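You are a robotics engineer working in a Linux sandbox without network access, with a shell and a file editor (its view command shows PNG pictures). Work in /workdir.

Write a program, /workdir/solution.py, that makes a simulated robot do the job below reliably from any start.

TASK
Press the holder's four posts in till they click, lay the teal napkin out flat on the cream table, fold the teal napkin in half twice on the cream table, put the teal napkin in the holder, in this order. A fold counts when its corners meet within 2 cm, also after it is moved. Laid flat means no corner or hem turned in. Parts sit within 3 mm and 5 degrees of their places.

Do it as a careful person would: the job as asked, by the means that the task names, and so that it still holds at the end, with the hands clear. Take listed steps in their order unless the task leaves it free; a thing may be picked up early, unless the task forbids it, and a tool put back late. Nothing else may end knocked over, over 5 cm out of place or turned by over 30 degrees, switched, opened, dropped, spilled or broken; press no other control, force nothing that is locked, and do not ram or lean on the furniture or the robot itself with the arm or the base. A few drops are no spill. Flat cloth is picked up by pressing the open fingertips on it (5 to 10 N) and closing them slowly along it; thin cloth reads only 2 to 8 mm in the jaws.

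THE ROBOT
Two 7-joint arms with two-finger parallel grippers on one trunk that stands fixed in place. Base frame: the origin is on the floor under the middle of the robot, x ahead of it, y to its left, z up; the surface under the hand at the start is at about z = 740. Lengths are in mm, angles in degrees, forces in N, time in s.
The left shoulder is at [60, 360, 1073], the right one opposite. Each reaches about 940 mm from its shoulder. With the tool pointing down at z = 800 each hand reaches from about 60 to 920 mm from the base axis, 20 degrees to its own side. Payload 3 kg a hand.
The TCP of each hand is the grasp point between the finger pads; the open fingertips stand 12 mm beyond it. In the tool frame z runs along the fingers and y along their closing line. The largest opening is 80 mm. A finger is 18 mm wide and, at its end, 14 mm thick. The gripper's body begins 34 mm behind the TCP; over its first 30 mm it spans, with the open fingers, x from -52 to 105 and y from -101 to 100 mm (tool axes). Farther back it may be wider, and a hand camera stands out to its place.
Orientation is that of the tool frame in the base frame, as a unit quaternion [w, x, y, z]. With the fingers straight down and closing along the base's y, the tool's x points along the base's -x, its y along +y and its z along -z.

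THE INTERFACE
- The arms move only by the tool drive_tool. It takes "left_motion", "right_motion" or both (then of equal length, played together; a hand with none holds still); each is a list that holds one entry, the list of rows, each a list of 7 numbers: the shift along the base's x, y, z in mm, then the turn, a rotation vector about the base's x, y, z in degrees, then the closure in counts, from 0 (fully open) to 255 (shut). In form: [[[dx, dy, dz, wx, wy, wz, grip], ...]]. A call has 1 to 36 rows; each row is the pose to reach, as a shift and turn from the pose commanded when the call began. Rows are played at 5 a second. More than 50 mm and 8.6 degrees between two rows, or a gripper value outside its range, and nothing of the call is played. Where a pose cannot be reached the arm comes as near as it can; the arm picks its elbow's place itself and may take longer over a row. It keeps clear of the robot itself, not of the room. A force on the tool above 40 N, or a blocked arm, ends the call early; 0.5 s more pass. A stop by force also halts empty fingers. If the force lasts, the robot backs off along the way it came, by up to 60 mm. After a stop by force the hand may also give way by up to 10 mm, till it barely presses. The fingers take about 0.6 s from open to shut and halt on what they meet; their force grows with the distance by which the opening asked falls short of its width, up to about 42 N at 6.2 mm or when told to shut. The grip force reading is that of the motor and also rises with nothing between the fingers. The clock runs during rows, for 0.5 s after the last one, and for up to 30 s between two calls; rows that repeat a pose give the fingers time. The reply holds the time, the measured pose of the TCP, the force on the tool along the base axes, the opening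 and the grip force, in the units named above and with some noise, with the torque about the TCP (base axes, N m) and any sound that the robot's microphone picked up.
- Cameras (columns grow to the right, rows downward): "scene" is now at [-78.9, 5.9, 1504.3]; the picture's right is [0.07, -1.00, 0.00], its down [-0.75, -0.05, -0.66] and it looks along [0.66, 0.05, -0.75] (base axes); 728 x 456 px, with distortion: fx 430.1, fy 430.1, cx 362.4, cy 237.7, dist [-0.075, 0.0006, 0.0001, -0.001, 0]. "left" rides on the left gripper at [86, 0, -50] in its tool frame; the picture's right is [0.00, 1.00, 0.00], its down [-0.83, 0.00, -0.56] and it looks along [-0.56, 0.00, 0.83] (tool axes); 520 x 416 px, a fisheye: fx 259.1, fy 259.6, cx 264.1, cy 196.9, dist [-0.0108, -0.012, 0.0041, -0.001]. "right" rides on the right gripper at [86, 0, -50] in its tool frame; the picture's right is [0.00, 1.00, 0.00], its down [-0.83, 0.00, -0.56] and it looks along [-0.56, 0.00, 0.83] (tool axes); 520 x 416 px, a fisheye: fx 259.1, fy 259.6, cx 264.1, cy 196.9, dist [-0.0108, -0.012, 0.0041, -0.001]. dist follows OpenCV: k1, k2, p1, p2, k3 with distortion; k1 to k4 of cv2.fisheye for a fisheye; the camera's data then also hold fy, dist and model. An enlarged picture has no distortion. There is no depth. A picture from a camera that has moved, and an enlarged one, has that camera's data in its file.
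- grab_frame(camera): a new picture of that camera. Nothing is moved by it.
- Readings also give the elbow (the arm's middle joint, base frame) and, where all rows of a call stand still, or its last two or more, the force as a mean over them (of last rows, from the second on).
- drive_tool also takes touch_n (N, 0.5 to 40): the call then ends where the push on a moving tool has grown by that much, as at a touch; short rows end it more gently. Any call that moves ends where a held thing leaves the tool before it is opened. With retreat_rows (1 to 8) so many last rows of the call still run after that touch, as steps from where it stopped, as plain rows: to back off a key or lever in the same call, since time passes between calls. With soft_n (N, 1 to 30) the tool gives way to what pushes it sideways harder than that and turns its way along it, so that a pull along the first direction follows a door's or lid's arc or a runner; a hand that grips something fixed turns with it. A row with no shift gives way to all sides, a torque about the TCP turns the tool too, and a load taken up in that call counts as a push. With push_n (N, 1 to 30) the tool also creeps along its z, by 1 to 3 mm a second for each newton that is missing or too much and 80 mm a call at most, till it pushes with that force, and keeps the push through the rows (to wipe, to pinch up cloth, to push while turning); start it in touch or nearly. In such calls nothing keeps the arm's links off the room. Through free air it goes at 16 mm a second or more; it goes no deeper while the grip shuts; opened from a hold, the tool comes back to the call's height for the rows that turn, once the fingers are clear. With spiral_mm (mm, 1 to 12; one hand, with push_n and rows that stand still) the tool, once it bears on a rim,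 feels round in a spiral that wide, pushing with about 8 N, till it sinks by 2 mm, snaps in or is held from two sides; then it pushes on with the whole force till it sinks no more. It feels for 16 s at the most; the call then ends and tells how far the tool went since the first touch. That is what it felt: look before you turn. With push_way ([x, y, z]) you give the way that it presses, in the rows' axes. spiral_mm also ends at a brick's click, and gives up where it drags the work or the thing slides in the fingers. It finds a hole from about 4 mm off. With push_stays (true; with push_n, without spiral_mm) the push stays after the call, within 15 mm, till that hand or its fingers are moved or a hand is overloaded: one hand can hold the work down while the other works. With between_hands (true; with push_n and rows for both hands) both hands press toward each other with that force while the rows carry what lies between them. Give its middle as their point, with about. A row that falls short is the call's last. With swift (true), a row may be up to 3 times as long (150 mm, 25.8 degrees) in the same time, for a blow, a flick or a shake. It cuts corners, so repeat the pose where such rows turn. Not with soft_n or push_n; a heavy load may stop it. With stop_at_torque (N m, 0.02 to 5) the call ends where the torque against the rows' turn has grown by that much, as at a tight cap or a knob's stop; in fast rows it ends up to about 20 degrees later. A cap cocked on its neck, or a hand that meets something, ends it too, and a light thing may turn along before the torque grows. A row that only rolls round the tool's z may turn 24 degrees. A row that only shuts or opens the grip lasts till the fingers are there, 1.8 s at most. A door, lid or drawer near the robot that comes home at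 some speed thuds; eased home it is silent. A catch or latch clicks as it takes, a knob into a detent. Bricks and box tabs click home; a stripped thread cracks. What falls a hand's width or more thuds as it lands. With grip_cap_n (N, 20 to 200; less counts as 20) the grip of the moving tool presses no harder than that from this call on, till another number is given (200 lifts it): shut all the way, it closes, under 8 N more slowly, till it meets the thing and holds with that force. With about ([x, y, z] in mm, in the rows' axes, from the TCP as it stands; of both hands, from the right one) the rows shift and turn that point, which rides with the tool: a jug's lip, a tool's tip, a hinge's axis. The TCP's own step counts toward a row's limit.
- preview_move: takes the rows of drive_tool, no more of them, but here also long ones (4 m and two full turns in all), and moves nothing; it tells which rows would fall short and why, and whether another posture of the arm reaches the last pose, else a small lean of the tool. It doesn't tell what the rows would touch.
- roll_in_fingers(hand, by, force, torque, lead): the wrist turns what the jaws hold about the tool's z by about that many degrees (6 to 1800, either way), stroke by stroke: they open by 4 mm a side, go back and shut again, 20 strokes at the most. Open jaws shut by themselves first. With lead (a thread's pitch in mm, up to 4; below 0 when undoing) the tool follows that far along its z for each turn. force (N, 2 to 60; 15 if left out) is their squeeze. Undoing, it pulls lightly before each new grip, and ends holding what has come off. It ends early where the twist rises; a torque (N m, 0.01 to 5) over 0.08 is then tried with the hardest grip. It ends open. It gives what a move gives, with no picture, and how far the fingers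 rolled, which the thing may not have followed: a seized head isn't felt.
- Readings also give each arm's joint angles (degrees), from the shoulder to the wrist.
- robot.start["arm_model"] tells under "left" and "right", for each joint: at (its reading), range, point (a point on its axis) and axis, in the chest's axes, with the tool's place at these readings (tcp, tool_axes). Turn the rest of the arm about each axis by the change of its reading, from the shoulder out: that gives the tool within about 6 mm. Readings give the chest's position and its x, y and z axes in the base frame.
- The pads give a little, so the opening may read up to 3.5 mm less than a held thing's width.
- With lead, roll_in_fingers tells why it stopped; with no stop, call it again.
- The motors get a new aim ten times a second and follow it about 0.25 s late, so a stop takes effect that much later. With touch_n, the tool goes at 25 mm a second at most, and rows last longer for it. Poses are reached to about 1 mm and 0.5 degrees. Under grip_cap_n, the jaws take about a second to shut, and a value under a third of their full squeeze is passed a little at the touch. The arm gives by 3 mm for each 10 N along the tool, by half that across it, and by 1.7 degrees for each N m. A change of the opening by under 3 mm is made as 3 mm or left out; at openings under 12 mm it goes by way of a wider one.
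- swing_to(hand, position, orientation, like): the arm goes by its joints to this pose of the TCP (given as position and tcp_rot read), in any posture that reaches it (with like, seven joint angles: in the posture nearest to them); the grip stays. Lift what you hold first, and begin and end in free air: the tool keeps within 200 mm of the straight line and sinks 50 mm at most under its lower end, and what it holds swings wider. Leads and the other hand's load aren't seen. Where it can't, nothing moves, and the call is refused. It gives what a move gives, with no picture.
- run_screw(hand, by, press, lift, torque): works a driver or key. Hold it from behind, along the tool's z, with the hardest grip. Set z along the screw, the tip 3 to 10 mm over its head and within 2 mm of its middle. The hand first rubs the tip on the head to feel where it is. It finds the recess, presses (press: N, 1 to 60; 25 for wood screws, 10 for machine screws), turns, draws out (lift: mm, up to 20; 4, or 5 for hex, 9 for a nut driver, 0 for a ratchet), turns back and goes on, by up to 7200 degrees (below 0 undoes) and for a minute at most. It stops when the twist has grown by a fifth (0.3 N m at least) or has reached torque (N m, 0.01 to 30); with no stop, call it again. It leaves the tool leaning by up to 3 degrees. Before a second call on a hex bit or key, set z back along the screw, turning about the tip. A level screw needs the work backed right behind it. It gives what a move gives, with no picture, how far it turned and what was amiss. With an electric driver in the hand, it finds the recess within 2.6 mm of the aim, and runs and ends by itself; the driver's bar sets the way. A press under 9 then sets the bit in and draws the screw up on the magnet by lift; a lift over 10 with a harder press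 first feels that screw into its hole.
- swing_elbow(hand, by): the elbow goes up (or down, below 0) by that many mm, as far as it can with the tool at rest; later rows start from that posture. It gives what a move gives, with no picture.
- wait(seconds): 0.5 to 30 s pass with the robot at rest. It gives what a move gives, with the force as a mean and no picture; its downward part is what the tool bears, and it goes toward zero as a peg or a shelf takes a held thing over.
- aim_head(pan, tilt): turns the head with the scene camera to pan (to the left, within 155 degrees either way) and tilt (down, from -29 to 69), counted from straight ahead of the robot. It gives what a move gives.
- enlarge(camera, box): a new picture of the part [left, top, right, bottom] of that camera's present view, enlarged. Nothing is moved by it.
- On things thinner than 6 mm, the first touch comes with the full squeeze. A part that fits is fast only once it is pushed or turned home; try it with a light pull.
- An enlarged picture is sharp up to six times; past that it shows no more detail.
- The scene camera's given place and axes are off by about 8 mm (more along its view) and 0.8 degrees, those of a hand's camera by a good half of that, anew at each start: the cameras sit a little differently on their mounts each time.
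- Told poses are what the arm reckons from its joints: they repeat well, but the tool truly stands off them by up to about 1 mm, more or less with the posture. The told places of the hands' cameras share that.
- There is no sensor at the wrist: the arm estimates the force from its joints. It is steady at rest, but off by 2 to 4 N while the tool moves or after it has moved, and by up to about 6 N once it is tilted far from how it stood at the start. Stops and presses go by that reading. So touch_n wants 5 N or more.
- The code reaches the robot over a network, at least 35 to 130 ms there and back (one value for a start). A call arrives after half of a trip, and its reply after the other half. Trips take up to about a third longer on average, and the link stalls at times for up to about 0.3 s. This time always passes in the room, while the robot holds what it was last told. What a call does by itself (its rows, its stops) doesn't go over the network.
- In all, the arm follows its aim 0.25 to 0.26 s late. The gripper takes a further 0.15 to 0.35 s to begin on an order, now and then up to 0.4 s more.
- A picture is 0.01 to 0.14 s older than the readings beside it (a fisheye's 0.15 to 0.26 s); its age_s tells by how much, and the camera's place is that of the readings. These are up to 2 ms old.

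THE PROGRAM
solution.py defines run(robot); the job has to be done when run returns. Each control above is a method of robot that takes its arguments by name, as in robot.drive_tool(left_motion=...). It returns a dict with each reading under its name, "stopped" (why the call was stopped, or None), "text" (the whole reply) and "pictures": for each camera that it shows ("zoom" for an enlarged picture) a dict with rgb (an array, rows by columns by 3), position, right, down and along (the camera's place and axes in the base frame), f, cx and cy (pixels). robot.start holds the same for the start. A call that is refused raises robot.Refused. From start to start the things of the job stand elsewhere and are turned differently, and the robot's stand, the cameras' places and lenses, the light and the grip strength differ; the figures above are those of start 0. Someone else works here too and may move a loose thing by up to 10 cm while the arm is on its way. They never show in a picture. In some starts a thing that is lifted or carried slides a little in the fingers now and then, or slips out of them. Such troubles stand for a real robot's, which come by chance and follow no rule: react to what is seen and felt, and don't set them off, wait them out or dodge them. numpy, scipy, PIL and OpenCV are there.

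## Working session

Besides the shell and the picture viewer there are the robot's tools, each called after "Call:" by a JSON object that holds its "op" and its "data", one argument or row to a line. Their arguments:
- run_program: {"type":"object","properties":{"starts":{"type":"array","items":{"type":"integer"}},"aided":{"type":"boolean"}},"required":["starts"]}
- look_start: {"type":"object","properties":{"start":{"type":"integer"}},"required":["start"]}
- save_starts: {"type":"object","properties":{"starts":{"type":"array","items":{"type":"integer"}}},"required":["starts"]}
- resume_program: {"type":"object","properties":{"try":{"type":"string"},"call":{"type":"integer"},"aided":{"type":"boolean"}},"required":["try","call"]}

Start 0 reads:
time_s: 0.0
left_position: [417.1, 371.9, 1001.4]
left_tcp_rot: [-0.001, 0.0, 1.0, 0.0]
left_wrist_force: [0.0, 0.0, 0.0]
left_ft_torque: [0.0, 0.0, 0.0]
left_width: 79.9
left_grasp_force: 0.2
left_joint angles: [-5.4, -28.7, 3.6, 158.3, 2.3, 50.5, -3.7]
left_elbow: [-18.9, 347.0, 1389.9]
right_position: [693.2, -50.1, 1047.1]
right_tcp_rot: [0.0, 0.001, 1.0, 0.0]
right_wrist_force: [0.0, 0.0, 0.0]
right_ft_torque: [0.0, 0.0, 0.0]
right_width: 79.9
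right_grasp_force: 0.0
right_joint angles: [23.2, 29.6, 3.7, 80.3, -2.0, 70.1, 27.2]
right_elbow: [267.0, -265.0, 1307.1]
chest position: [0.1, -0.1, 1073.0]
chest axes: [[1.0, -0.0004, 0.0], [0.0004, 1.0, 0.0], [0.0, 0.0, 1.0]]
head pan, tilt: [3.9, 48.5]
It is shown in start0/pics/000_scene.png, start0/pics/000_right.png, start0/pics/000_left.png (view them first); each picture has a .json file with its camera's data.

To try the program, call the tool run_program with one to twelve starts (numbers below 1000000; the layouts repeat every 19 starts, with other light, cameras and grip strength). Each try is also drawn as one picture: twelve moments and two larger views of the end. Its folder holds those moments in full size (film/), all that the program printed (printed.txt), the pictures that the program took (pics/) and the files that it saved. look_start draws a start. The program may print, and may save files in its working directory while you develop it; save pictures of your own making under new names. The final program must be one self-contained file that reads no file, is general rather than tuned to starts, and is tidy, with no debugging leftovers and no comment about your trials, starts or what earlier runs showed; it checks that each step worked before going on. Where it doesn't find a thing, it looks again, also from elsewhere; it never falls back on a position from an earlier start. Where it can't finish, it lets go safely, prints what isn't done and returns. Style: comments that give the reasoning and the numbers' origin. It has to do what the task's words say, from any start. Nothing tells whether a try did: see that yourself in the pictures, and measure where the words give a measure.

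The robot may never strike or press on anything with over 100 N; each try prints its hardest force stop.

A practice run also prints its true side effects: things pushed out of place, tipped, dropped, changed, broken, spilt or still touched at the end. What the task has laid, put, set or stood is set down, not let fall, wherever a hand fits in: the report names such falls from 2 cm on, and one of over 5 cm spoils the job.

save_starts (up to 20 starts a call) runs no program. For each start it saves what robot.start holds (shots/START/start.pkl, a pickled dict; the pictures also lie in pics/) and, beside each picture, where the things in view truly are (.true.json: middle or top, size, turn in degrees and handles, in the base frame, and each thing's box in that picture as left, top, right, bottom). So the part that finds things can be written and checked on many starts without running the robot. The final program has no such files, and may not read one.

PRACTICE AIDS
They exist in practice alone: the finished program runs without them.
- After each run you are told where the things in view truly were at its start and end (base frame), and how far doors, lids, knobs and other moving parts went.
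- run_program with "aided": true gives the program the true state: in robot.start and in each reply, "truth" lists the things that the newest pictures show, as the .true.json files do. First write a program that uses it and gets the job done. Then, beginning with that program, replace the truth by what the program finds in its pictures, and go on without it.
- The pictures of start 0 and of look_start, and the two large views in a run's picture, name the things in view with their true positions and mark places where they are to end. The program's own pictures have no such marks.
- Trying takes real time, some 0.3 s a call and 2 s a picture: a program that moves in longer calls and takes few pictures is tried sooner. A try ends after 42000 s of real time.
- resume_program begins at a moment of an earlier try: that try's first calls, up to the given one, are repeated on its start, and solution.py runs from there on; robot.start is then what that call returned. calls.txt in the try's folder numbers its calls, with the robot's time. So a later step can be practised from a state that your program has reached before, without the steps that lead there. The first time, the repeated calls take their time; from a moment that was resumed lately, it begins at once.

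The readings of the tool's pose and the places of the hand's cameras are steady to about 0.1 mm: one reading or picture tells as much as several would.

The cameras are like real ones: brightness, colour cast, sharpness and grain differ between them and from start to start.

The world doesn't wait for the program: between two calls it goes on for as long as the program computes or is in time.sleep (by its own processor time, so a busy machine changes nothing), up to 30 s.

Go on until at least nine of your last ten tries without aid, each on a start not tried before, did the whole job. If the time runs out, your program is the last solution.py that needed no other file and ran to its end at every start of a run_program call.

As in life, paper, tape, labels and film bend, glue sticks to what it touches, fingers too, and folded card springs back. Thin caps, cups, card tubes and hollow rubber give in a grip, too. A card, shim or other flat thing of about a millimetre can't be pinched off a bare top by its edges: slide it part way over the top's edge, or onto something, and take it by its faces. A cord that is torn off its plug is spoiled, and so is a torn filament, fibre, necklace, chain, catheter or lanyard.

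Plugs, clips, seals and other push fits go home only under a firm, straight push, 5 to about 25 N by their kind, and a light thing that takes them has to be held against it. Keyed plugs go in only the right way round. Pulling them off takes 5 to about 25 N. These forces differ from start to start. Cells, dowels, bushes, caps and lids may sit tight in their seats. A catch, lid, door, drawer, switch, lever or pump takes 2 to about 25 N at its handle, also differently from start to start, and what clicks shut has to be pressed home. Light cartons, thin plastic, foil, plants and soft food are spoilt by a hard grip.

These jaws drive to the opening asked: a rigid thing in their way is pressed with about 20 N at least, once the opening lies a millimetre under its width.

```bash
cd /workdir; ls -laR . | head -50; cat start0/pics/*.json; nproc; free -g; python3 -c "import cv2, scipy, numpy; print(cv2.__version__, scipy.__version__, numpy.__version__)"
```

```text
.:
total 16
drwxr-xr-x  4 agent agent 4096 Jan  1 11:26 .
drwxr-xr-x 22 root  root  4096 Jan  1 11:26 ..
drwxr-xr-x  2 agent agent 4096 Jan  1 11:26 pics
drwxr-xr-x  3 agent agent 4096 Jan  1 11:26 start0

./pics:
total 8
drwxr-xr-x 2 agent agent 4096 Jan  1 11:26 .
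drwxr-xr-x 4 agent agent 4096 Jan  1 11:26 ..

./start0:
total 12
drwxr-xr-x 3 agent agent 4096 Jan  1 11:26 .
drwxr-xr-x 4 agent agent 4096 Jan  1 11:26 ..
drwxr-xr-x 2 agent agent 4096 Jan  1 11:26 pics

./start0/pics:
total 1072
drwxr-xr-x 2 agent agent   4096 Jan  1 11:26 .
drwxr-xr-x 3 agent agent   4096 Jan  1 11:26 ..
-rw-r--r-- 1 agent agent    270 Jan  1  1970 000_left.json
-rw-r--r-- 1 agent agent 284002 Jan  1  1970 000_left.png
-rw-r--r-- 1 agent agent    271 Jan  1  1970 000_right.json
-rw-r--r-- 1 agent agent 308016 Jan  1  1970 000_right.png
-rw-r--r-- 1 agent agent    271 Jan  1  1970 000_scene.json
-rw-r--r-- 1 agent agent 477429 Jan  1  1970 000_scene.png
{"position": [330.7, 372.0, 1052.1], "right": [0.0009, 1.0, -0.0007], "down": [0.8273, -0.0004, 0.5619], "along": [0.5619, -0.001, -0.8273], "f": 259.1, "cx": 264.1, "cy": 196.9, "fy": 259.6, "dist": [-0.0108, -0.012, 0.0041, -0.001], "model": "fisheye", "age_s": 0.214}{"position": [607.8, -49.8, 1096.8], "right": [0.0011, 1.0, -0.0003], "down": [0.8267, -0.0008, 0.5626], "along": [0.5626, -0.0008, -0.8267], "f": 259.1, "cx": 264.1, "cy": 196.9, "fy": 259.6, "dist": [-0.0108, -0.012, 0.0041, -0.001], "model": "fisheye", "age_s": 0.182}{"position": [-78.9, 5.9, 1504.3], "right": [0.0684, -0.9977, 0.0], "down": [-0.7472, -0.0512, -0.6627], "along": [0.6611, 0.0453, -0.7489], "f": 430.1, "cx": 362.4, "cy": 237.7, "fy": 430.1, "dist": [-0.075, 0.0006, 0.0001, -0.001, 0], "model": "radial", "age_s": 0.085}2
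               total        used        free      shared  buff/cache   available
Mem:               3           0           3           0           0           3
Swap:              0           0           0
4.12.0 1.16.1 2.3.5
```

View /workdir/start0/pics/000_scene.png

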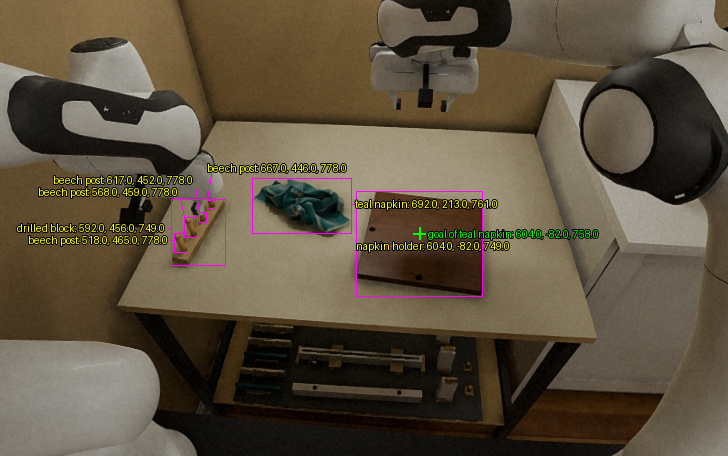

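View /workdir/start0/pics/000_right.png

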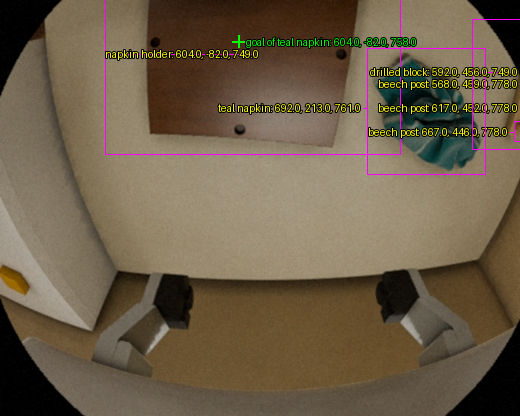

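View /workdir/start0/pics/000_left.png

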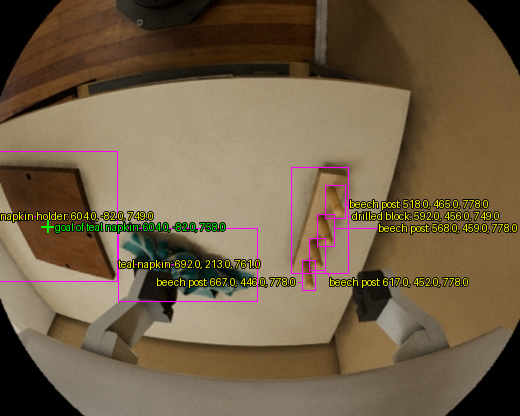

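Call:
{"op": "save_starts", "data": {
  "starts": [0,1,2,3,4,5,6,7,8,9,10,11,12,13,14,15,16,17,18]
}}

```text
shots/0: start.pkl, pics/000_scene.true.json, pics/000_right.true.json, pics/000_left.true.json
shots/1: start.pkl, pics/000_scene.true.json, pics/000_right.true.json, pics/000_left.true.json
shots/2: start.pkl, pics/000_scene.true.json, pics/000_right.true.json, pics/000_left.true.json
shots/3: start.pkl, pics/000_scene.true.json, pics/000_right.true.json, pics/000_left.true.json
shots/4: start.pkl, pics/000_scene.true.json, pics/000_right.true.json, pics/000_left.true.json
shots/5: start.pkl, pics/000_scene.true.json, pics/000_right.true.json, pics/000_left.true.json
shots/6: start.pkl, pics/000_scene.true.json, pics/000_right.true.json, pics/000_left.true.json
shots/7: start.pkl, pics/000_scene.true.json, pics/000_right.true.json, pics/000_left.true.json
shots/8: start.pkl, pics/000_scene.true.json, pics/000_right.true.json, pics/000_left.true.json
shots/9: start.pkl, pics/000_scene.true.json, pics/000_right.true.json, pics/000_left.true.json
shots/10: start.pkl, pics/000_scene.true.json, pics/000_right.true.json, pics/000_left.true.json
shots/11: start.pkl, pics/000_scene.true.json, pics/000_right.true.json, pics/000_left.true.json
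shots/12: start.pkl, pics/000_scene.true.json, pics/000_right.true.json, pics/000_left.true.json
shots/13: start.pkl, pics/000_scene.true.json, pics/000_right.true.json, pics/000_left.true.json
shots/14: start.pkl, pics/000_scene.true.json, pics/000_right.true.json, pics/000_left.true.json
shots/15: start.pkl, pics/000_scene.true.json, pics/000_right.true.json, pics/000_left.true.json
shots/16: start.pkl, pics/000_scene.true.json, pics/000_right.true.json, pics/000_left.true.json
shots/17: start.pkl, pics/000_scene.true.json, pics/000_right.true.json, pics/000_left.true.json
shots/18: start.pkl, pics/000_scene.true.json, pics/000_right.true.json, pics/000_left.true.json
```

Call:
{"op": "look_start", "data": {
  "start": 1
}}

```text
time_s: 0.0
left_position: [512.4, 378.0, 1002.0]
left_tcp_rot: [0.001, 0.0, 1.0, 0.0]
left_wrist_force: [0.0, 0.0, 0.0]
left_ft_torque: [0.0, 0.0, 0.0]
left_width: 79.9
left_grasp_force: 0.1
left_joint angles: [-2.1, -11.0, -0.2, 142.0, -0.1, 48.9, -2.2]
left_elbow: [81.0, 361.1, 1398.9]
right_position: [405.9, -61.4, 1071.5]
right_tcp_rot: [0.0, 0.0, 1.0, 0.001]
right_wrist_force: [0.0, 0.0, 0.0]
right_ft_torque: [0.0, 0.0, 0.0]
right_width: 79.9
right_grasp_force: 0.0
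right_joint angles: [31.1, -15.7, 9.1, 135.6, 2.9, 59.8, 38.5]
right_elbow: [47.1, -352.9, 1399.1]
chest position: [-0.0, -0.0, 1073.1]
chest axes: [[1.0, 0.0, 0.0], [0.0, 1.0, 0.0], [0.0, 0.0, 1.0]]
head pan, tilt: [0.8, 49.0]
pictures: runs/002_start1/pics/000_scene.png, runs/002_start1/pics/000_right.png, runs/002_start1/pics/000_left.png
```

```bash
cd /workdir; ls -R shots/0; cat shots/0/pics/000_scene.true.json; echo; python3 -c "
import pickle
s=pickle.load(open('shots/0/start.pkl','rb'))
for k,v in s.items():
    if k=='pictures':
        for c,p in v.items(): print(c,{a:(b if a!='rgb' else b.shape) for a,b in p.items()})
    else: print(k,repr(v))
"
python3 - <<'E'
import cv2, numpy as np
ims=[cv2.imread(f'/workdir/shots/{i}/pics/000_scene.png') for i in range(19)]
for i,im in enumerate(ims): cv2.putText(im,str(i),(10,30),0,1,(0,255,255),2)
ims.append(np.zeros_like(ims[0]))
import os
os.makedirs('/workdir/v',exist_ok=True)
for k in range(0,20,4):
    g=np.vstack([np.hstack(ims[k:k+2]),np.hstack(ims[k+2:k+4])])
    cv2.imwrite(f'/workdir/v/s{k}.png',g)
E
```

```text
shots/0:
pics
start.pkl

shots/0/pics:
000_left.json
000_left.png
000_left.true.json
000_right.json
000_right.png
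000_right.true.json
000_scene.json
000_scene.png
000_scene.true.json
{"time_s": 0.0, "things": [{"name": "napkin holder", "centre": [604.0, -82.0, 749.0], "size": [270.0, 270.0, 18.0], "yaw": -96.0, "tilt": 0, "foot_top_z": [740.0, 758.0], "box": [356, 191, 482, 296]}, {"name": "beech post", "centre": [518.0, 465.0, 778.0], "size": [14.0, 14.0, 69.0], "yaw": -97.0, "tilt": 0, "foot_top_z": [744.0, 813.0], "box": [174, 233, 187, 252]}, {"name": "beech post", "centre": [568.0, 459.0, 778.0], "size": [14.0, 14.0, 69.0], "yaw": -97.0, "tilt": 0, "foot_top_z": [744.0, 813.0], "box": [184, 217, 197, 237]}, {"name": "beech post", "centre": [617.0, 452.0, 778.0], "size": [14.0, 14.0, 69.0], "yaw": -97.0, "tilt": 0, "foot_top_z": [744.0, 813.0], "box": [199, 212, 206, 222]}, {"name": "beech post", "centre": [667.0, 446.0, 778.0], "size": [14.0, 14.0, 69.0], "yaw": -97.0, "tilt": 0, "foot_top_z": [744.0, 813.0], "box": [207, 200, 215, 208]}, {"name": "teal napkin", "centre": [692.0, 213.0, 761.0], "corners": [[653.0, 93.0, 747.0], [778.0, 303.0, 748.0], [718.0, 358.0, 741.0], [602.0, 145.0, 752.0]], "top_z": 816.0, "own_corners": [[635.0, 243.0, 756.0], [653.0, 93.0, 747.0], [706.0, 264.0, 787.0], [718.0, 358.0, 741.0]], "lies_open": 0.2, "box": [252, 178, 351, 233]}, {"name": "cream table", "top": [720.0, 70.0, 740.0], "size": [990.0, 690.0], "yaw": -90.0}, {"name": "holder", "top": [604.0, -82.0, 758.0], "size": [228.0, 228.0], "yaw": -96.0}, {"name": "drilled block", "centre": [592.0, 456.0, 749.0], "size": [40.0, 200.0, 18.0], "yaw": -97.0, "tilt": 0, "foot_top_z": [740.0, 758.0], "box": [171, 199, 225, 265]}]}
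stopped None
text 'time_s: 0.0\nleft_position: [417.1, 371.9, 1001.4]\nleft_tcp_rot: [-0.001, 0.0, 1.0, 0.0]\nleft_wrist_force: [0.0, 0.0, 0.0]\nleft_ft_torque: [0.0, 0.0, 0.0]\nleft_width: 79.9\nleft_grasp_force: 0.2\nleft_joint angles: [-5.4, -28.7, 3.6, 158.3, 2.3, 50.5, -3.7]\nleft_elbow: [-18.9, 347.0, 1389.9]\nright_position: [693.2, -50.1, 1047.1]\nright_tcp_rot: [0.0, 0.001, 1.0, 0.0]\nright_wrist_force: [0.0, 0.0, 0.0]\nright_ft_torque: [0.0, 0.0, 0.0]\nright_width: 79.9\nright_grasp_force: 0.0\nright_joint angles: [23.2, 29.6, 3.7, 80.3, -2.0, 70.1, 27.2]\nright_elbow: [267.0, -265.0, 1307.1]\nchest position: [0.1, -0.1, 1073.0]\nchest axes: [[1.0, -0.0004, 0.0], [0.0004, 1.0, 0.0], [0.0, 0.0, 1.0]]\nhead pan, tilt: [3.9, 48.5]'
time_s 0.0
left_position [417.1, 371.9, 1001.4]
left_tcp_rot [-0.001, 0.0, 1.0, 0.0]
left_wrist_force [0.0, 0.0, 0.0]
left_ft_torque [0.0, 0.0, 0.0]
left_width 79.9
left_grasp_force 0.2
left_joint angles [-5.4, -28.7, 3.6, 158.3, 2.3, 50.5, -3.7]
left_elbow [-18.9, 347.0, 1389.9]
right_position [693.2, -50.1, 1047.1]
right_tcp_rot [0.0, 0.001, 1.0, 0.0]
right_wrist_force [0.0, 0.0, 0.0]
right_ft_torque [0.0, 0.0, 0.0]
right_width 79.9
right_grasp_force 0.0
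right_joint angles [23.2, 29.6, 3.7, 80.3, -2.0, 70.1, 27.2]
right_elbow [267.0, -265.0, 1307.1]
chest position [0.1, -0.1, 1073.0]
chest axes [[1.0, -0.0004, 0.0], [0.0004, 1.0, 0.0], [0.0, 0.0, 1.0]]
head pan, tilt [3.9, 48.5]
scene {'position': array([ -78.9,    5.9, 1504.3]), 'right': array([ 0.0684, -0.9977,  0.    ]), 'down': array([-0.7472, -0.0512, -0.6627]), 'along': array([ 0.6611,  0.0453, -0.7489]), 'f': 430.1, 'cx': 362.4, 'cy': 237.7, 'fy': 430.1, 'dist': array([-0.075 ,  0.0006,  0.0001, -0.001 ,  0.    ]), 'model': 'radial', 'age_s': 0.085, 'rgb': (456, 728, 3)}
right {'position': array([ 607.8,  -49.8, 1096.8]), 'right': array([ 1.1e-03,  1.0e+00, -3.0e-04]), 'down': array([ 8.267e-01, -8.000e-04,  5.626e-01]), 'along': array([ 5.626e-01, -8.000e-04, -8.267e-01]), 'f': 259.1, 'cx': 264.1, 'cy': 196.9, 'fy': 259.6, 'dist': array([-0.0108, -0.012 ,  0.0041, -0.001 ]), 'model': 'fisheye', 'age_s': 0.182, 'rgb': (416, 520, 3)}
left {'position': array([ 330.7,  372. , 1052.1]), 'right': array([ 9.e-04,  1.e+00, -7.e-04]), 'down': array([ 8.273e-01, -4.000e-04,  5.619e-01]), 'along': array([ 0.5619, -0.001 , -0.8273]), 'f': 259.1, 'cx': 264.1, 'cy': 196.9, 'fy': 259.6, 'dist': array([-0.0108, -0.012 ,  0.0041, -0.001 ]), 'model': 'fisheye', 'age_s': 0.214, 'rgb': (416, 520, 3)}
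arm_model {'left': {'at': [-5.38, -28.71, 3.57, 158.27, 2.25, 50.47, -3.71], 'range': [[-164.0, 164.0], [-99.0, 99.0], [-164.0, 164.0], [6.0, 174.0], [-164.0, 164.0], [-33.0, 179.0], [-209.0, 119.0]], 'point': [[60.0, 360.0, 0.0], [60.0, 360.0, 0.0], [-91.1, 345.8, 277.2], [-18.8, 347.4, 316.7], [329.2, 366.5, 135.5], [329.2, 366.5, 135.5], [416.9, 372.1, 28.4]], 'axis': [[0.0, 0.0, -1.0], [-0.0938, 0.9956, 0.0], [0.4783, 0.0451, -0.8771], [-0.0392, 0.9988, 0.0299], [-0.7691, -0.0493, 0.6373], [-0.0643, 0.9979, -0.0004], [0.001, 0.0004, 1.0]], 'slides': [False, False, False, False, False, False, False], 'tcp': [416.8, 372.1, -71.6], 'tool_axes': [[-1.0, 0.0005, 0.001], [0.0005, 1.0, -0.0004], [-0.001, -0.0004, -1.0]]}, 'right': {'at': [23.24, 29.64, 3.73, 80.28, -1.95, 70.14, 27.2], 'range': [[-164.0, 164.0], [-99.0, 99.0], [-164.0, 164.0], [6.0, 174.0], [-164.0, 164.0], [-33.0, 179.0], [-209.0, 119.0]], 'point': [[60.0, -360.0, 0.0], [60.0, -360.0, 0.0], [203.6, -298.3, 274.6], [267.2, -265.2, 233.9], [614.8, -90.0, 181.0], [614.8, -90.0, 181.0], [693.1, -49.9, 74.0]], 'axis': [[0.0, 0.0, 1.0], [-0.3946, 0.9188, 0.0], [0.4545, 0.1952, 0.8691], [-0.4458, 0.8946, 0.0322], [0.8368, 0.4293, -0.3398], [-0.4564, 0.8898, 0.0002], [-0.0001, 0.0001, -1.0]], 'slides': [False, False, False, False, False, False, False], 'tcp': [693.1, -49.9, -26.0], 'tool_axes': [[-1.0, 0.0008, 0.0001], [0.0008, 1.0, 0.0001], [-0.0001, 0.0001, -1.0]]}}
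```

View /workdir/v/s0.png

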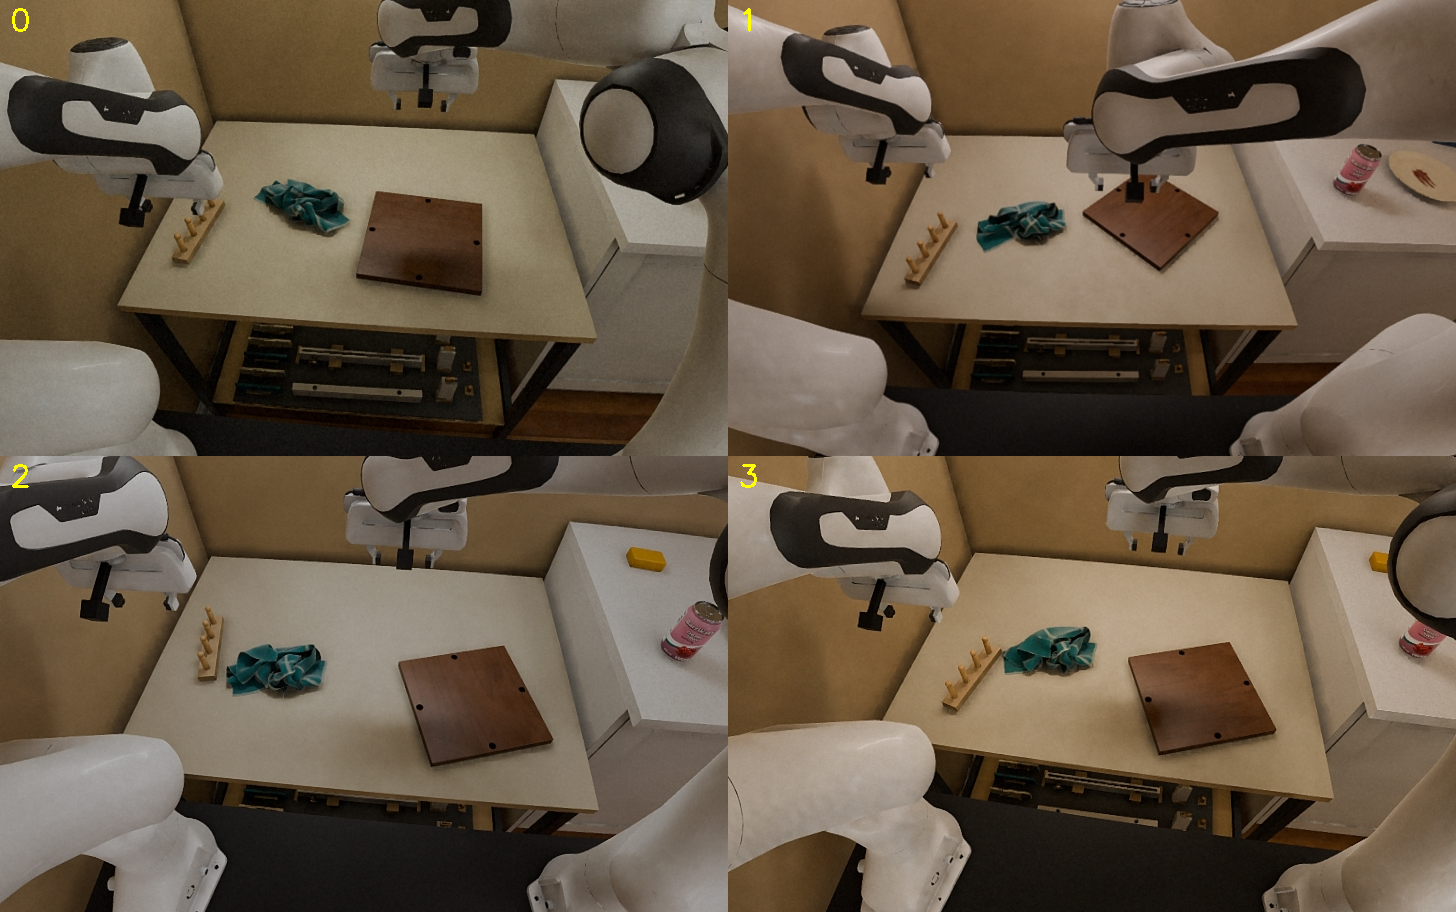

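View /workdir/v/s4.png

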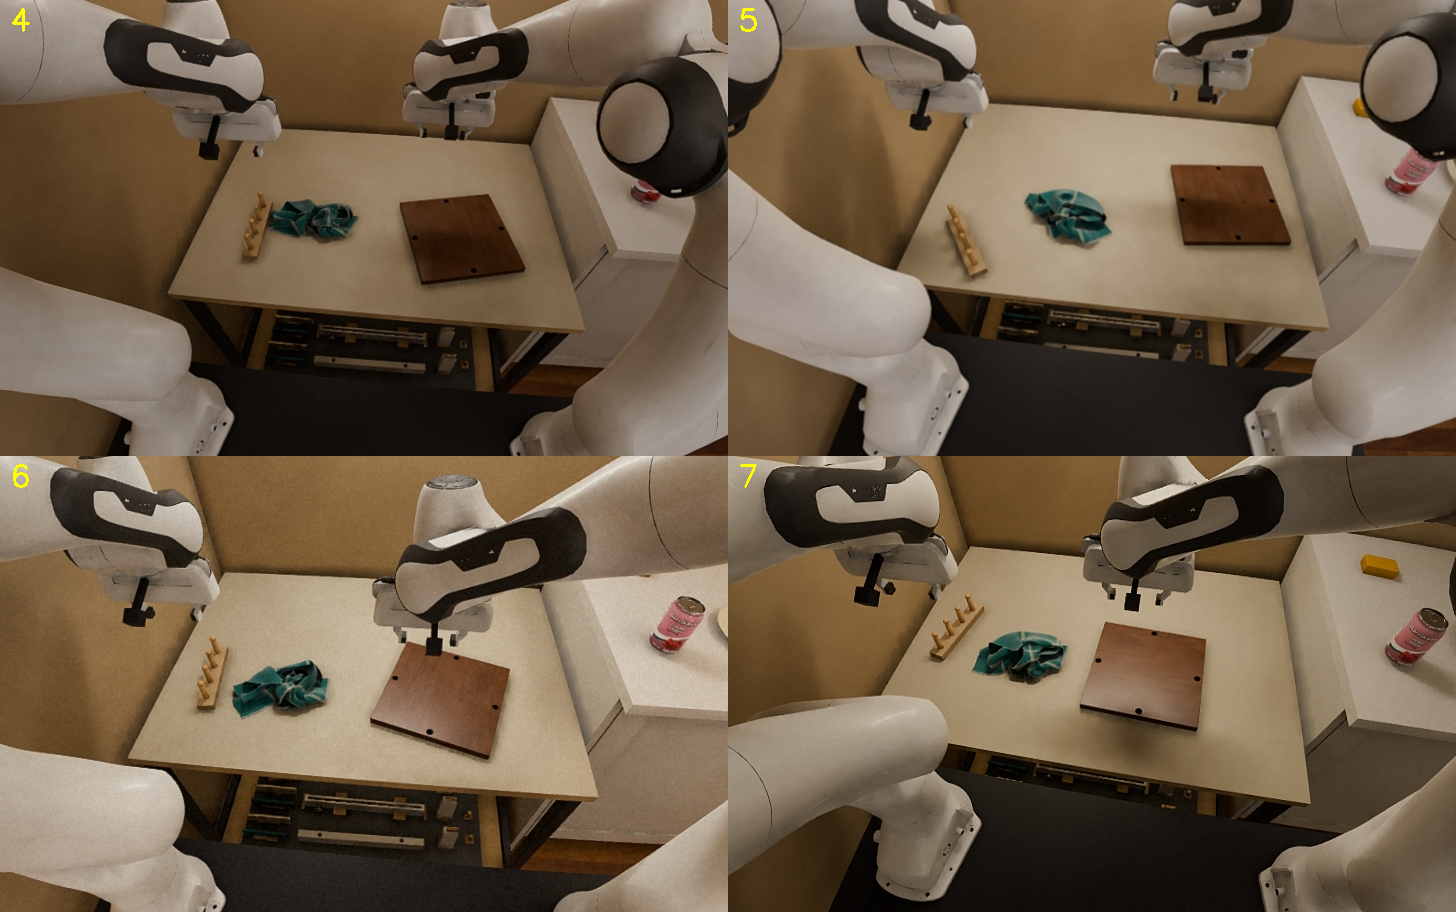

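```bash
cd /workdir; python3 - <<'E'
import json,pickle
for i in range(19):
    th={}
    for c in ['scene','left','right']:
        t=json.load(open(f'shots/{i}/pics/000_{c}.true.json'))['things']
        for x in t:
            key=x['name']+(str(x['centre']) if 'post' in x['name'] else '')
            th[key]=x
    s=pickle.load(open(f'shots/{i}/start.pkl','rb'))
    print('==',i,'L',s['left_position'],'R',s['right_position'],s['head pan, tilt'])
    for k,x in th.items():
        if 'post' in k: continue
        if k=='teal napkin': print('  ',k,x['centre'],x['own_corners'],x['top_z'],x['lies_open'])
        else: print('  ',k,x.get('centre',x.get('top')),x.get('size'),x.get('yaw'))
    print('   posts',[ (x['centre'],x['size']) for k,x in th.items() if 'post' in k][::3])
E
```

```text
== 0 L [417.1, 371.9, 1001.4] R [693.2, -50.1, 1047.1] [3.9, 48.5]
   napkin holder [604.0, -82.0, 749.0] [270.0, 270.0, 18.0] -96.0
   teal napkin [692.0, 213.0, 761.0] [[635.0, 243.0, 756.0], [653.0, 93.0, 747.0], [706.0, 264.0, 787.0], [718.0, 358.0, 741.0]] 816.0 0.2
   cream table [720.0, 70.0, 740.0] [990.0, 690.0] -90.0
   holder [604.0, -82.0, 758.0] [228.0, 228.0] -96.0
   drilled block [592.0, 456.0, 749.0] [40.0, 200.0, 18.0] -97.0
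   posts [([518.0, 465.0, 778.0], [14.0, 14.0, 69.0]), ([667.0, 446.0, 778.0], [14.0, 14.0, 69.0])]
== 1 L [512.4, 378.0, 1002.0] R [405.9, -61.4, 1071.5] [0.8, 49.0]
   napkin holder [653.0, -169.0, 749.0] [270.0, 270.0, 18.0] 137.0
   teal napkin [605.0, 169.0, 763.0] [[535.0, 127.0, 744.0], [669.0, 75.0, 741.0], [593.0, 183.0, 806.0], [507.0, 269.0, 741.0]] 807.0 0.19
   cream table [670.0, 20.0, 740.0] [990.0, 690.0] -90.0
   holder [653.0, -169.0, 758.0] [228.0, 228.0] 137.0
   drilled block [505.0, 400.0, 749.0] [40.0, 200.0, 18.0] -102.0
   posts [([431.0, 416.0, 778.0], [14.0, 14.0, 69.0]), ([578.0, 384.0, 778.0], [14.0, 14.0, 69.0])]
== 2 L [371.3, 404.5, 1065.8] R [536.1, -5.3, 1049.8] [5.6, 54.5]
   napkin holder [452.0, -187.0, 749.0] [270.0, 270.0, 18.0] 17.0
   teal napkin [498.0, 251.0, 762.0] [[417.0, 235.0, 749.0], [541.0, 153.0, 741.0], [486.0, 258.0, 794.0], [416.0, 355.0, 741.0]] 805.0 0.19
   cream table [570.0, 70.0, 740.0] [990.0, 690.0] -90.0
   holder [452.0, -187.0, 758.0] [228.0, 228.0] 17.0
   drilled block [552.0, 445.0, 749.0] [40.0, 200.0, 18.0] -78.0
   posts [([478.0, 430.0, 778.0], [14.0, 14.0, 69.0]), ([625.0, 460.0, 778.0], [14.0, 14.0, 69.0])]
== 3 L [383.6, 415.0, 1024.8] R [597.6, -10.2, 1057.1] [8.4, 52.8]
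   napkin holder [489.0, -148.0, 749.0] [270.0, 270.0, 18.0] 110.0
   teal napkin [570.0, 209.0, 763.0] [[502.0, 184.0, 741.0], [620.0, 110.0, 742.0], [523.0, 212.0, 777.0], [482.0, 321.0, 741.0]] 805.0 0.18
   cream table [620.0, 70.0, 740.0] [990.0, 690.0] -90.0
   holder [489.0, -148.0, 758.0] [228.0, 228.0] 110.0
   drilled block [462.0, 394.0, 749.0] [40.0, 200.0, 18.0] -105.0
   posts [([389.0, 413.0, 778.0], [14.0, 14.0, 69.0]), ([534.0, 375.0, 778.0], [14.0, 14.0, 69.0])]
== 4 L [499.2, 317.0, 1047.9] R [665.4, -118.1, 1000.3] [5.9, 50.8]
   napkin holder [570.0, -197.0, 749.0] [270.0, 270.0, 18.0] -166.0
   teal napkin [587.0, 187.0, 760.0] [[524.0, 158.0, 748.0], [614.0, 77.0, 743.0], [570.0, 203.0, 796.0], [542.0, 314.0, 743.0]] 805.0 0.19
   cream table [670.0, 20.0, 740.0] [990.0, 690.0] -90.0
   holder [570.0, -197.0, 758.0] [228.0, 228.0] -166.0
   drilled block [541.0, 347.0, 749.0] [40.0, 200.0, 18.0] -87.0
   posts [([466.0, 343.0, 778.0], [14.0, 14.0, 69.0]), ([615.0, 351.0, 778.0], [14.0, 14.0, 69.0])]
== 5 L [537.6, 397.9, 996.2] R [673.4, -138.7, 1011.3] [6.8, 54.5]
   napkin holder [602.0, -277.0, 749.0] [270.0, 270.0, 18.0] 7.0
   teal napkin [506.0, 133.0, 764.0] [[424.0, 162.0, 741.0], [468.0, 17.0, 742.0], [467.0, 158.0, 798.0], [529.0, 254.0, 741.0]] 815.0 0.18
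   cream table [620.0, 20.0, 740.0] [990.0, 690.0] -90.0
   holder [602.0, -277.0, 758.0] [228.0, 228.0] 7.0
   drilled block [391.0, 373.0, 749.0] [40.0, 200.0, 18.0] -54.0
   posts [([330.0, 329.0, 778.0], [14.0, 14.0, 69.0]), ([452.0, 417.0, 778.0], [14.0, 14.0, 69.0])]
== 6 L [471.5, 418.0, 1028.6] R [482.1, -54.3, 992.4] [5.4, 50.4]
   napkin holder [557.0, -118.0, 749.0] [270.0, 270.0, 18.0] -16.0
   teal napkin [541.0, 256.0, 763.0] [[476.0, 239.0, 741.0], [591.0, 160.0, 742.0], [516.0, 258.0, 796.0], [446.0, 345.0, 741.0]] 805.0 0.18
   cream table [670.0, 70.0, 740.0] [990.0, 690.0] -90.0
   holder [557.0, -118.0, 758.0] [228.0, 228.0] -16.0
   drilled block [565.0, 449.0, 749.0] [40.0, 200.0, 18.0] -82.0
   posts [([491.0, 439.0, 778.0], [14.0, 14.0, 69.0]), ([639.0, 460.0, 778.0], [14.0, 14.0, 69.0])]
== 7 L [367.8, 429.4, 1047.3] R [484.1, 36.2, 988.9] [10.6, 55.5]
   napkin holder [490.0, -12.0, 749.0] [270.0, 270.0, 18.0] 87.0
   teal napkin [484.0, 291.0, 764.0] [[411.0, 277.0, 741.0], [541.0, 198.0, 746.0], [450.0, 296.0, 812.0], [418.0, 423.0, 741.0]] 812.0 0.18
   cream table [570.0, 120.0, 740.0] [990.0, 690.0] -90.0
   holder [490.0, -12.0, 758.0] [228.0, 228.0] 87.0
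   drilled block [541.0, 504.0, 749.0] [40.0, 200.0, 18.0] -102.0
   posts [([468.0, 519.0, 778.0], [14.0, 14.0, 69.0]), ([614.0, 488.0, 778.0], [14.0, 14.0, 69.0])]
== 8 L [461.3, 295.4, 1030.2] R [526.0, -63.7, 987.1] [2.1, 50.1]
   napkin holder [662.0, -166.0, 749.0] [270.0, 270.0, 18.0] -159.0
   teal napkin [540.0, 145.0, 761.0] [[470.0, 153.0, 741.0], [574.0, 43.0, 742.0], [544.0, 207.0, 798.0], [519.0, 263.0, 742.0]] 805.0 0.16
   cream table [670.0, 20.0, 740.0] [990.0, 690.0] -90.0
   holder [662.0, -166.0, 758.0] [228.0, 228.0] -159.0
   drilled block [541.0, 384.0, 749.0] [40.0, 200.0, 18.0] -111.0
   posts [([471.0, 411.0, 778.0], [14.0, 14.0, 69.0]), ([611.0, 357.0, 778.0], [14.0, 14.0, 69.0])]
== 9 L [428.2, 312.4, 987.7] R [621.1, -151.4, 1022.6] [-0.2, 49.7]
   napkin holder [627.0, -216.0, 749.0] [270.0, 270.0, 18.0] -7.0
   teal napkin [584.0, 126.0, 763.0] [[520.0, 113.0, 741.0], [644.0, 35.0, 742.0], [511.0, 170.0, 769.0], [506.0, 239.0, 741.0]] 800.0 0.17
   cream table [670.0, 20.0, 740.0] [990.0, 690.0] -90.0
   holder [627.0, -216.0, 758.0] [228.0, 228.0] -7.0
   drilled block [658.0, 391.0, 749.0] [40.0, 200.0, 18.0] -69.0
   posts [([588.0, 363.0, 778.0], [14.0, 14.0, 69.0]), ([727.0, 418.0, 778.0], [14.0, 14.0, 69.0])]
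== 10 L [365.1, 320.7, 1061.6] R [520.8, -84.6, 992.7] [-2.7, 51.6]
   napkin holder [660.0, -147.0, 749.0] [270.0, 270.0, 18.0] -4.0
   teal napkin [615.0, 203.0, 764.0] [[531.0, 192.0, 741.0], [639.0, 83.0, 742.0], [626.0, 292.0, 747.0], [586.0, 328.0, 741.0]] 809.0 0.18
   cream table [670.0, 20.0, 740.0] [990.0, 690.0] -90.0
   holder [660.0, -147.0, 758.0] [228.0, 228.0] -4.0
   drilled block [565.0, 346.0, 749.0] [40.0, 200.0, 18.0] -82.0
   posts [([491.0, 335.0, 778.0], [14.0, 14.0, 69.0]), ([640.0, 357.0, 778.0], [14.0, 14.0, 69.0])]
== 11 L [472.3, 268.2, 1032.5] R [631.5, -110.2, 1032.2] [3.3, 45.7]
   napkin holder [669.0, -214.0, 749.0] [270.0, 270.0, 18.0] -94.0
   teal napkin [649.0, 181.0, 763.0] [[565.0, 176.0, 741.0], [666.0, 65.0, 741.0], [644.0, 150.0, 794.0], [603.0, 307.0, 741.0]] 804.0 0.2
   cream table [770.0, 20.0, 740.0] [990.0, 690.0] -90.0
   holder [669.0, -214.0, 758.0] [228.0, 228.0] -94.0
   drilled block [682.0, 357.0, 749.0] [40.0, 200.0, 18.0] -101.0
   posts [([608.0, 372.0, 778.0], [14.0, 14.0, 69.0]), ([755.0, 342.0, 778.0], [14.0, 14.0, 69.0])]
== 12 L [416.2, 439.4, 1033.5] R [576.3, 24.0, 1049.4] [3.4, 51.7]
   napkin holder [530.0, -87.0, 749.0] [270.0, 270.0, 18.0] 88.0
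   teal napkin [564.0, 233.0, 761.0] [[481.0, 232.0, 764.0], [567.0, 114.0, 742.0], [587.0, 325.0, 754.0], [542.0, 364.0, 741.0]] 803.0 0.21
   cream table [620.0, 70.0, 740.0] [990.0, 690.0] -90.0
   holder [530.0, -87.0, 758.0] [228.0, 228.0] 88.0
   drilled block [578.0, 418.0, 749.0] [40.0, 200.0, 18.0] -116.0
   posts [([510.0, 451.0, 778.0], [14.0, 14.0, 69.0]), ([645.0, 385.0, 778.0], [14.0, 14.0, 69.0])]
== 13 L [530.7, 422.3, 1064.4] R [551.6, -99.7, 1010.7] [-0.4, 45.7]
   napkin holder [694.0, -195.0, 749.0] [270.0, 270.0, 18.0] -16.0
   teal napkin [655.0, 217.0, 766.0] [[589.0, 203.0, 741.0], [706.0, 115.0, 753.0], [639.0, 191.0, 812.0], [574.0, 306.0, 779.0]] 812.0 0.16
   cream table [770.0, 20.0, 740.0] [990.0, 690.0] -90.0
   holder [694.0, -195.0, 758.0] [228.0, 228.0] -16.0
   drilled block [674.0, 335.0, 749.0] [40.0, 200.0, 18.0] -79.0
   posts [([600.0, 321.0, 778.0], [14.0, 14.0, 69.0]), ([748.0, 349.0, 778.0], [14.0, 14.0, 69.0])]
== 14 L [355.7, 432.0, 1087.4] R [483.7, -39.1, 998.1] [9.3, 54.0]
   napkin holder [519.0, -75.0, 749.0] [270.0, 270.0, 18.0] 15.0
   teal napkin [459.0, 200.0, 767.0] [[388.0, 167.0, 745.0], [512.0, 99.0, 741.0], [444.0, 160.0, 820.0], [405.0, 347.0, 741.0]] 827.0 0.17
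   cream table [620.0, 70.0, 740.0] [990.0, 690.0] -90.0
   holder [519.0, -75.0, 758.0] [228.0, 228.0] 15.0
   drilled block [542.0, 460.0, 749.0] [40.0, 200.0, 18.0] -89.0
   posts [([467.0, 458.0, 778.0], [14.0, 14.0, 69.0]), ([617.0, 462.0, 778.0], [14.0, 14.0, 69.0])]
== 15 L [440.3, 366.9, 1082.1] R [482.5, -52.5, 1023.7] [7.1, 56.2]
   napkin holder [468.0, -175.0, 749.0] [270.0, 270.0, 18.0] -46.0
   teal napkin [533.0, 186.0, 760.0] [[474.0, 135.0, 746.0], [595.0, 81.0, 748.0], [514.0, 290.0, 769.0], [414.0, 277.0, 741.0]] 808.0 0.23
   cream table [570.0, 20.0, 740.0] [990.0, 690.0] -90.0
   holder [468.0, -175.0, 758.0] [228.0, 228.0] -46.0
   drilled block [567.0, 332.0, 749.0] [40.0, 200.0, 18.0] -92.0
   posts [([492.0, 334.0, 778.0], [14.0, 14.0, 69.0]), ([641.0, 330.0, 778.0], [14.0, 14.0, 69.0])]
== 16 L [385.0, 400.4, 1002.8] R [482.9, -48.3, 990.2] [3.2, 55.3]
   napkin holder [546.0, -122.0, 749.0] [270.0, 270.0, 18.0] -94.0
   teal napkin [467.0, 211.0, 762.0] [[387.0, 223.0, 741.0], [462.0, 109.0, 742.0], [444.0, 224.0, 805.0], [435.0, 329.0, 744.0]] 805.0 0.18
   cream table [570.0, 20.0, 740.0] [990.0, 690.0] -90.0
   holder [546.0, -122.0, 758.0] [228.0, 228.0] -94.0
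   drilled block [391.0, 355.0, 749.0] [40.0, 200.0, 18.0] -98.0
   posts [([317.0, 365.0, 778.0], [14.0, 14.0, 69.0]), ([466.0, 345.0, 778.0], [14.0, 14.0, 69.0])]
== 17 L [503.2, 420.2, 1049.6] R [544.4, -162.6, 1027.3] [6.2, 48.6]
   napkin holder [789.0, -148.0, 749.0] [270.0, 270.0, 18.0] -139.0
   teal napkin [638.0, 153.0, 761.0] [[578.0, 132.0, 741.0], [674.0, 39.0, 742.0], [628.0, 227.0, 783.0], [602.0, 302.0, 741.0]] 810.0 0.2
   cream table [770.0, 20.0, 740.0] [990.0, 690.0] -90.0
   holder [789.0, -148.0, 758.0] [228.0, 228.0] -139.0
   drilled block [699.0, 372.0, 749.0] [40.0, 200.0, 18.0] -59.0
   posts [([635.0, 333.0, 778.0], [14.0, 14.0, 69.0]), ([763.0, 410.0, 778.0], [14.0, 14.0, 69.0])]
== 18 L [514.6, 318.9, 1009.9] R [406.2, -62.8, 1053.9] [0.9, 45.4]
   napkin holder [729.0, -228.0, 749.0] [270.0, 270.0, 18.0] 179.0
   teal napkin [659.0, 144.0, 759.0] [[580.0, 145.0, 752.0], [627.0, 26.0, 741.0], [686.0, 213.0, 778.0], [682.0, 274.0, 741.0]] 806.0 0.21
   cream table [770.0, 20.0, 740.0] [990.0, 690.0] -90.0
   holder [729.0, -228.0, 758.0] [228.0, 228.0] 179.0
   drilled block [675.0, 385.0, 749.0] [40.0, 200.0, 18.0] -81.0
   posts [([601.0, 374.0, 778.0], [14.0, 14.0, 69.0]), ([749.0, 397.0, 778.0], [14.0, 14.0, 69.0])]
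```

```bash
mkdir -p /workdir/src; cd /workdir; cat > src/base0.py <<'E'
import math, time, pickle
import numpy as np
import cv2
from scipy.spatial.transform import Rotation as Rot

DOWN = np.array([[-1., 0, 0], [0, 1, 0], [0, 0, -1]])
def rz(deg):
    return Rot.from_euler('z', deg, degrees=True).as_matrix()
def rv(axis, deg):
    a=np.asarray(axis,float); return Rot.from_rotvec(a/np.linalg.norm(a)*math.radians(deg)).as_matrix()
def q2m(q):
    return Rot.from_quat([q[1], q[2], q[3], q[0]]).as_matrix()

class Bot:
    def __init__(s, robot):
        s.r = robot; s.last = dict(robot.start); s.grip = {'left': 0, 'right': 0}
    def pos(s, h): return np.array(s.last[h + '_position'], float)
    def rot(s, h): return q2m(s.last[h + '_tcp_rot'])
    def note(s, rep):
        s.last.update(rep); return rep
    def move(s, speed=40., **kw):
        goals = {h: kw.pop(h) for h in ('left', 'right') if h in kw}
        n = 1
        d = {}
        for h, (p, R, g) in goals.items():
            dp = np.zeros(3) if p is None else np.asarray(p, float) - s.pos(h)
            w = np.zeros(3) if R is None else Rot.from_matrix(R @ s.rot(h).T).as_rotvec(degrees=True)
            if g is not None: s.grip[h] = g
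            d[h] = (dp, w)
            n = max(n, math.ceil(np.linalg.norm(dp) / speed), math.ceil(np.linalg.norm(w) / 8.))
        rows = {h + '_motion': [[[*(dp * k / n), *(w * k / n), s.grip[h]] for k in range(1, n + 1)]] for h, (dp, w) in d.items()}
        return s.note(s.r.drive_tool(**rows, **kw))
E
cat src/base0.py > solution.py; cat >> solution.py <<'E'
def run(robot):
    b = Bot(robot)
    print([m for m in dir(robot) if not m.startswith('_')])
    t=time.time()
    z = robot.enlarge(camera='scene', box=[240, 160, 370, 250]); print(z['text'], time.time()-t)
    print({k:v for k,v in z['pictures']['zoom'].items() if k!='rgb'}, z['pictures']['zoom']['rgb'].shape)
    r=b.move(left=([640, 213, 900], DOWN, 0), right=([520,-200,1000],DOWN,0)); print(r['text'], r['pictures'].keys(), time.time()-t)
    r=robot.grab_frame(camera='left'); print(r['text'], time.time()-t)
    z = robot.enlarge(camera='left', box=[130, 40, 400, 260]); print(z['text'])
    print({k:v for k,v in z['pictures']['zoom'].items() if k!='rgb'}, z['pictures']['zoom']['rgb'].shape)
    r=b.move(left=([560, 456, 880], DOWN, 0), right=([604,-82,900],DOWN,0)); print(time.time()-t)
    r=robot.grab_frame(camera='left')
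    r=robot.grab_frame(camera='right')
    z = robot.enlarge(camera='left', box=[180, 60, 350, 260])
    p=robot.preview_move(left_motion=[[[300,-650,-80,0,0,0,0]]]); print(p['text'], p.keys())
E
```

```text
(no output)
```

Call:
{"op": "run_program", "data": {
  "starts": [0],
  "aided": true
}}

```text
start 0: the program ran to its end; ended at 4 s after 9 calls; force stops 0; side effects: none; picture: runs/003_start0/film.png
truly, at the start (base frame, mm): napkin holder middle [604.0, -82.0, 749.0], turned -96.0 degrees; beech post middle [518.0, 465.0, 778.0], turned -97.0 degrees; beech post middle [568.0, 459.0, 778.0], turned -97.0 degrees; beech post middle [617.0, 452.0, 778.0], turned -97.0 degrees; beech post middle [667.0, 446.0, 778.0], turned -97.0 degrees; teal napkin middle [692.0, 213.0, 761.0], its own corners [[635.0, 243.0, 756.0], [653.0, 93.0, 747.0], [706.0, 264.0, 787.0], [718.0, 358.0, 741.0]], 20% lying open; cream table top [720.0, 70.0, 740.0], turned -90.0 degrees; holder top [604.0, -82.0, 758.0], turned -96.0 degrees; drilled block middle [592.0, 456.0, 749.0], turned -97.0 degrees
truly, at the end (base frame, mm): napkin holder middle [604.0, -82.0, 749.0], turned -96.0 degrees; beech post middle [518.0, 465.0, 778.0], turned -97.0 degrees; beech post middle [568.0, 459.0, 778.0], turned -97.0 degrees; beech post middle [617.0, 452.0, 778.0], turned -97.0 degrees; beech post middle [667.0, 446.0, 778.0], turned -97.0 degrees; teal napkin middle [692.0, 213.0, 761.0], its own corners [[635.0, 243.0, 756.0], [653.0, 93.0, 747.0], [706.0, 264.0, 787.0], [718.0, 358.0, 741.0]], 20% lying open; cream table top [720.0, 70.0, 740.0], turned -90.0 degrees; holder top [604.0, -82.0, 758.0], turned -96.0 degrees; drilled block middle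 [592.0, 456.0, 749.0], turned -97.0 degrees
['Refused', 'start']
5.00 times; it has an f, cx and cy of its own 0.718285322189331
{'position': array([ -78.9,    5.9, 1504.3]), 'right': array([ 0.0687, -0.9976,  0.    ]), 'down': array([-0.7472, -0.0514, -0.6627]), 'along': array([ 0.6611,  0.0455, -0.7489]), 'f': 2150.7, 'cx': 653.3, 'cy': 391.6, 'age_s': 0.101} (453, 728, 3)
time_s: 2.2
left_position: [639.9, 213.7, 899.4]
left_tcp_rot: [-0.003, 0.0, 1.0, 0.001]
left_wrist_force: [-0.6, -2.0, 0.6]
left_ft_torque: [0.2, -0.01, 0.11]
left_width: 79.9
left_grasp_force: 0.2
left_joint angles: [3.1, 21.9, 11.4, 116.3, -6.3, 42.6, 18.4]
left_elbow: [252.0, 333.1, 1336.0]
right_position: [519.3, -199.8, 999.2]
right_tcp_rot: [0.001, 0.001, 1.0, 0.001]
right_wrist_force: [0.5, 1.0, -0.2]
right_ft_torque: [-0.09, 0.01, -0.04]
right_width: 79.9
right_grasp_force: 0.1
right_joint angles: [17.7, -5.2, 1.5, 136.1, 0.3, 48.9, 19.1]
right_elbow: [109.9, -341.9, 1394.9]
left joints allow a turn about the tool's z of: [260.0, -110.0]
right joints allow a turn about the tool's z of: [100.0, -230.0]
chest position: [-0.0, 0.1, 1073.0]
chest axes: [[1.0, -0.0001, 0.0001], [0.0001, 1.0, -0.0002], [-0.0001, 0.0002, 1.0]]
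head pan, tilt: [3.9, 48.5] dict_keys([]) 2.152941942214966
taken 2.7869832515716553
1.47 times; it has an f, cx and cy of its own
{'position': array([553.7, 213.2, 950.7]), 'right': array([5.e-04, 1.e+00, 6.e-04]), 'down': array([ 8.289e-01, -7.000e-04,  5.594e-01]), 'along': array([ 5.594e-01,  3.000e-04, -8.289e-01]), 'f': 381.5, 'cx': 257.6, 'cy': 358.2, 'age_s': 0.22} (520, 520, 3)
4.375449180603027
left hand would fall short: row 1 (row 1: the arm would meet the other arm; short by 276.0 mm and 0.0 degrees; no clear posture reaches the last pose from here) dict_keys(['stopped', 'text', 'left hand would fall short', 'truth', 'pictures'])
```

```bash
cd /workdir; ls runs/003_start0 runs/003_start0/pics; cat runs/003_start0/calls.txt; python3 - <<'E'
import cv2,glob,numpy as np
fs=sorted(glob.glob('runs/003_start0/pics/*.png'))
fs=[f for f in fs if '000_' not in f]
ims=[cv2.imread(f) for f in fs]
print(fs,[i.shape for i in ims])
def pad(im,h=520,w=728):
    o=np.zeros((h,w,3),np.uint8); o[:im.shape[0],:im.shape[1]]=im[:h,:w]; return o
ims=[pad(i) for i in ims]
while len(ims)%2: ims.append(ims[0]*0)
cv2.imwrite('v/a.png',np.vstack([np.hstack(ims[k:k+2]) for k in range(0,len(ims),2)]))
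E
```

```text
runs/003_start0:
calls.txt
film
film.png
pics
printed.txt
solution.py

runs/003_start0/pics:
000_left.json
000_left.png
000_right.json
000_right.png
000_scene.json
000_scene.png
001_zoom.json
001_zoom.png
003_left.json
003_left.png
004_zoom.json
004_zoom.png
006_left.json
006_left.png
007_right.json
007_right.png
008_zoom.json
008_zoom.png
1 0.1 s enlarge
2 2.2 s drive_tool
3 2.3 s grab_frame
4 2.3 s enlarge
5 4.3 s drive_tool
6 4.3 s grab_frame
7 4.3 s grab_frame
8 4.4 s enlarge
9 4.5 s preview_move
['runs/003_start0/pics/001_zoom.png', 'runs/003_start0/pics/003_left.png', 'runs/003_start0/pics/004_zoom.png', 'runs/003_start0/pics/006_left.png', 'runs/003_start0/pics/007_right.png', 'runs/003_start0/pics/008_zoom.png'] [(453, 728, 3), (416, 520, 3), (520, 520, 3), (416, 520, 3), (416, 520, 3), (520, 520, 3)]
```

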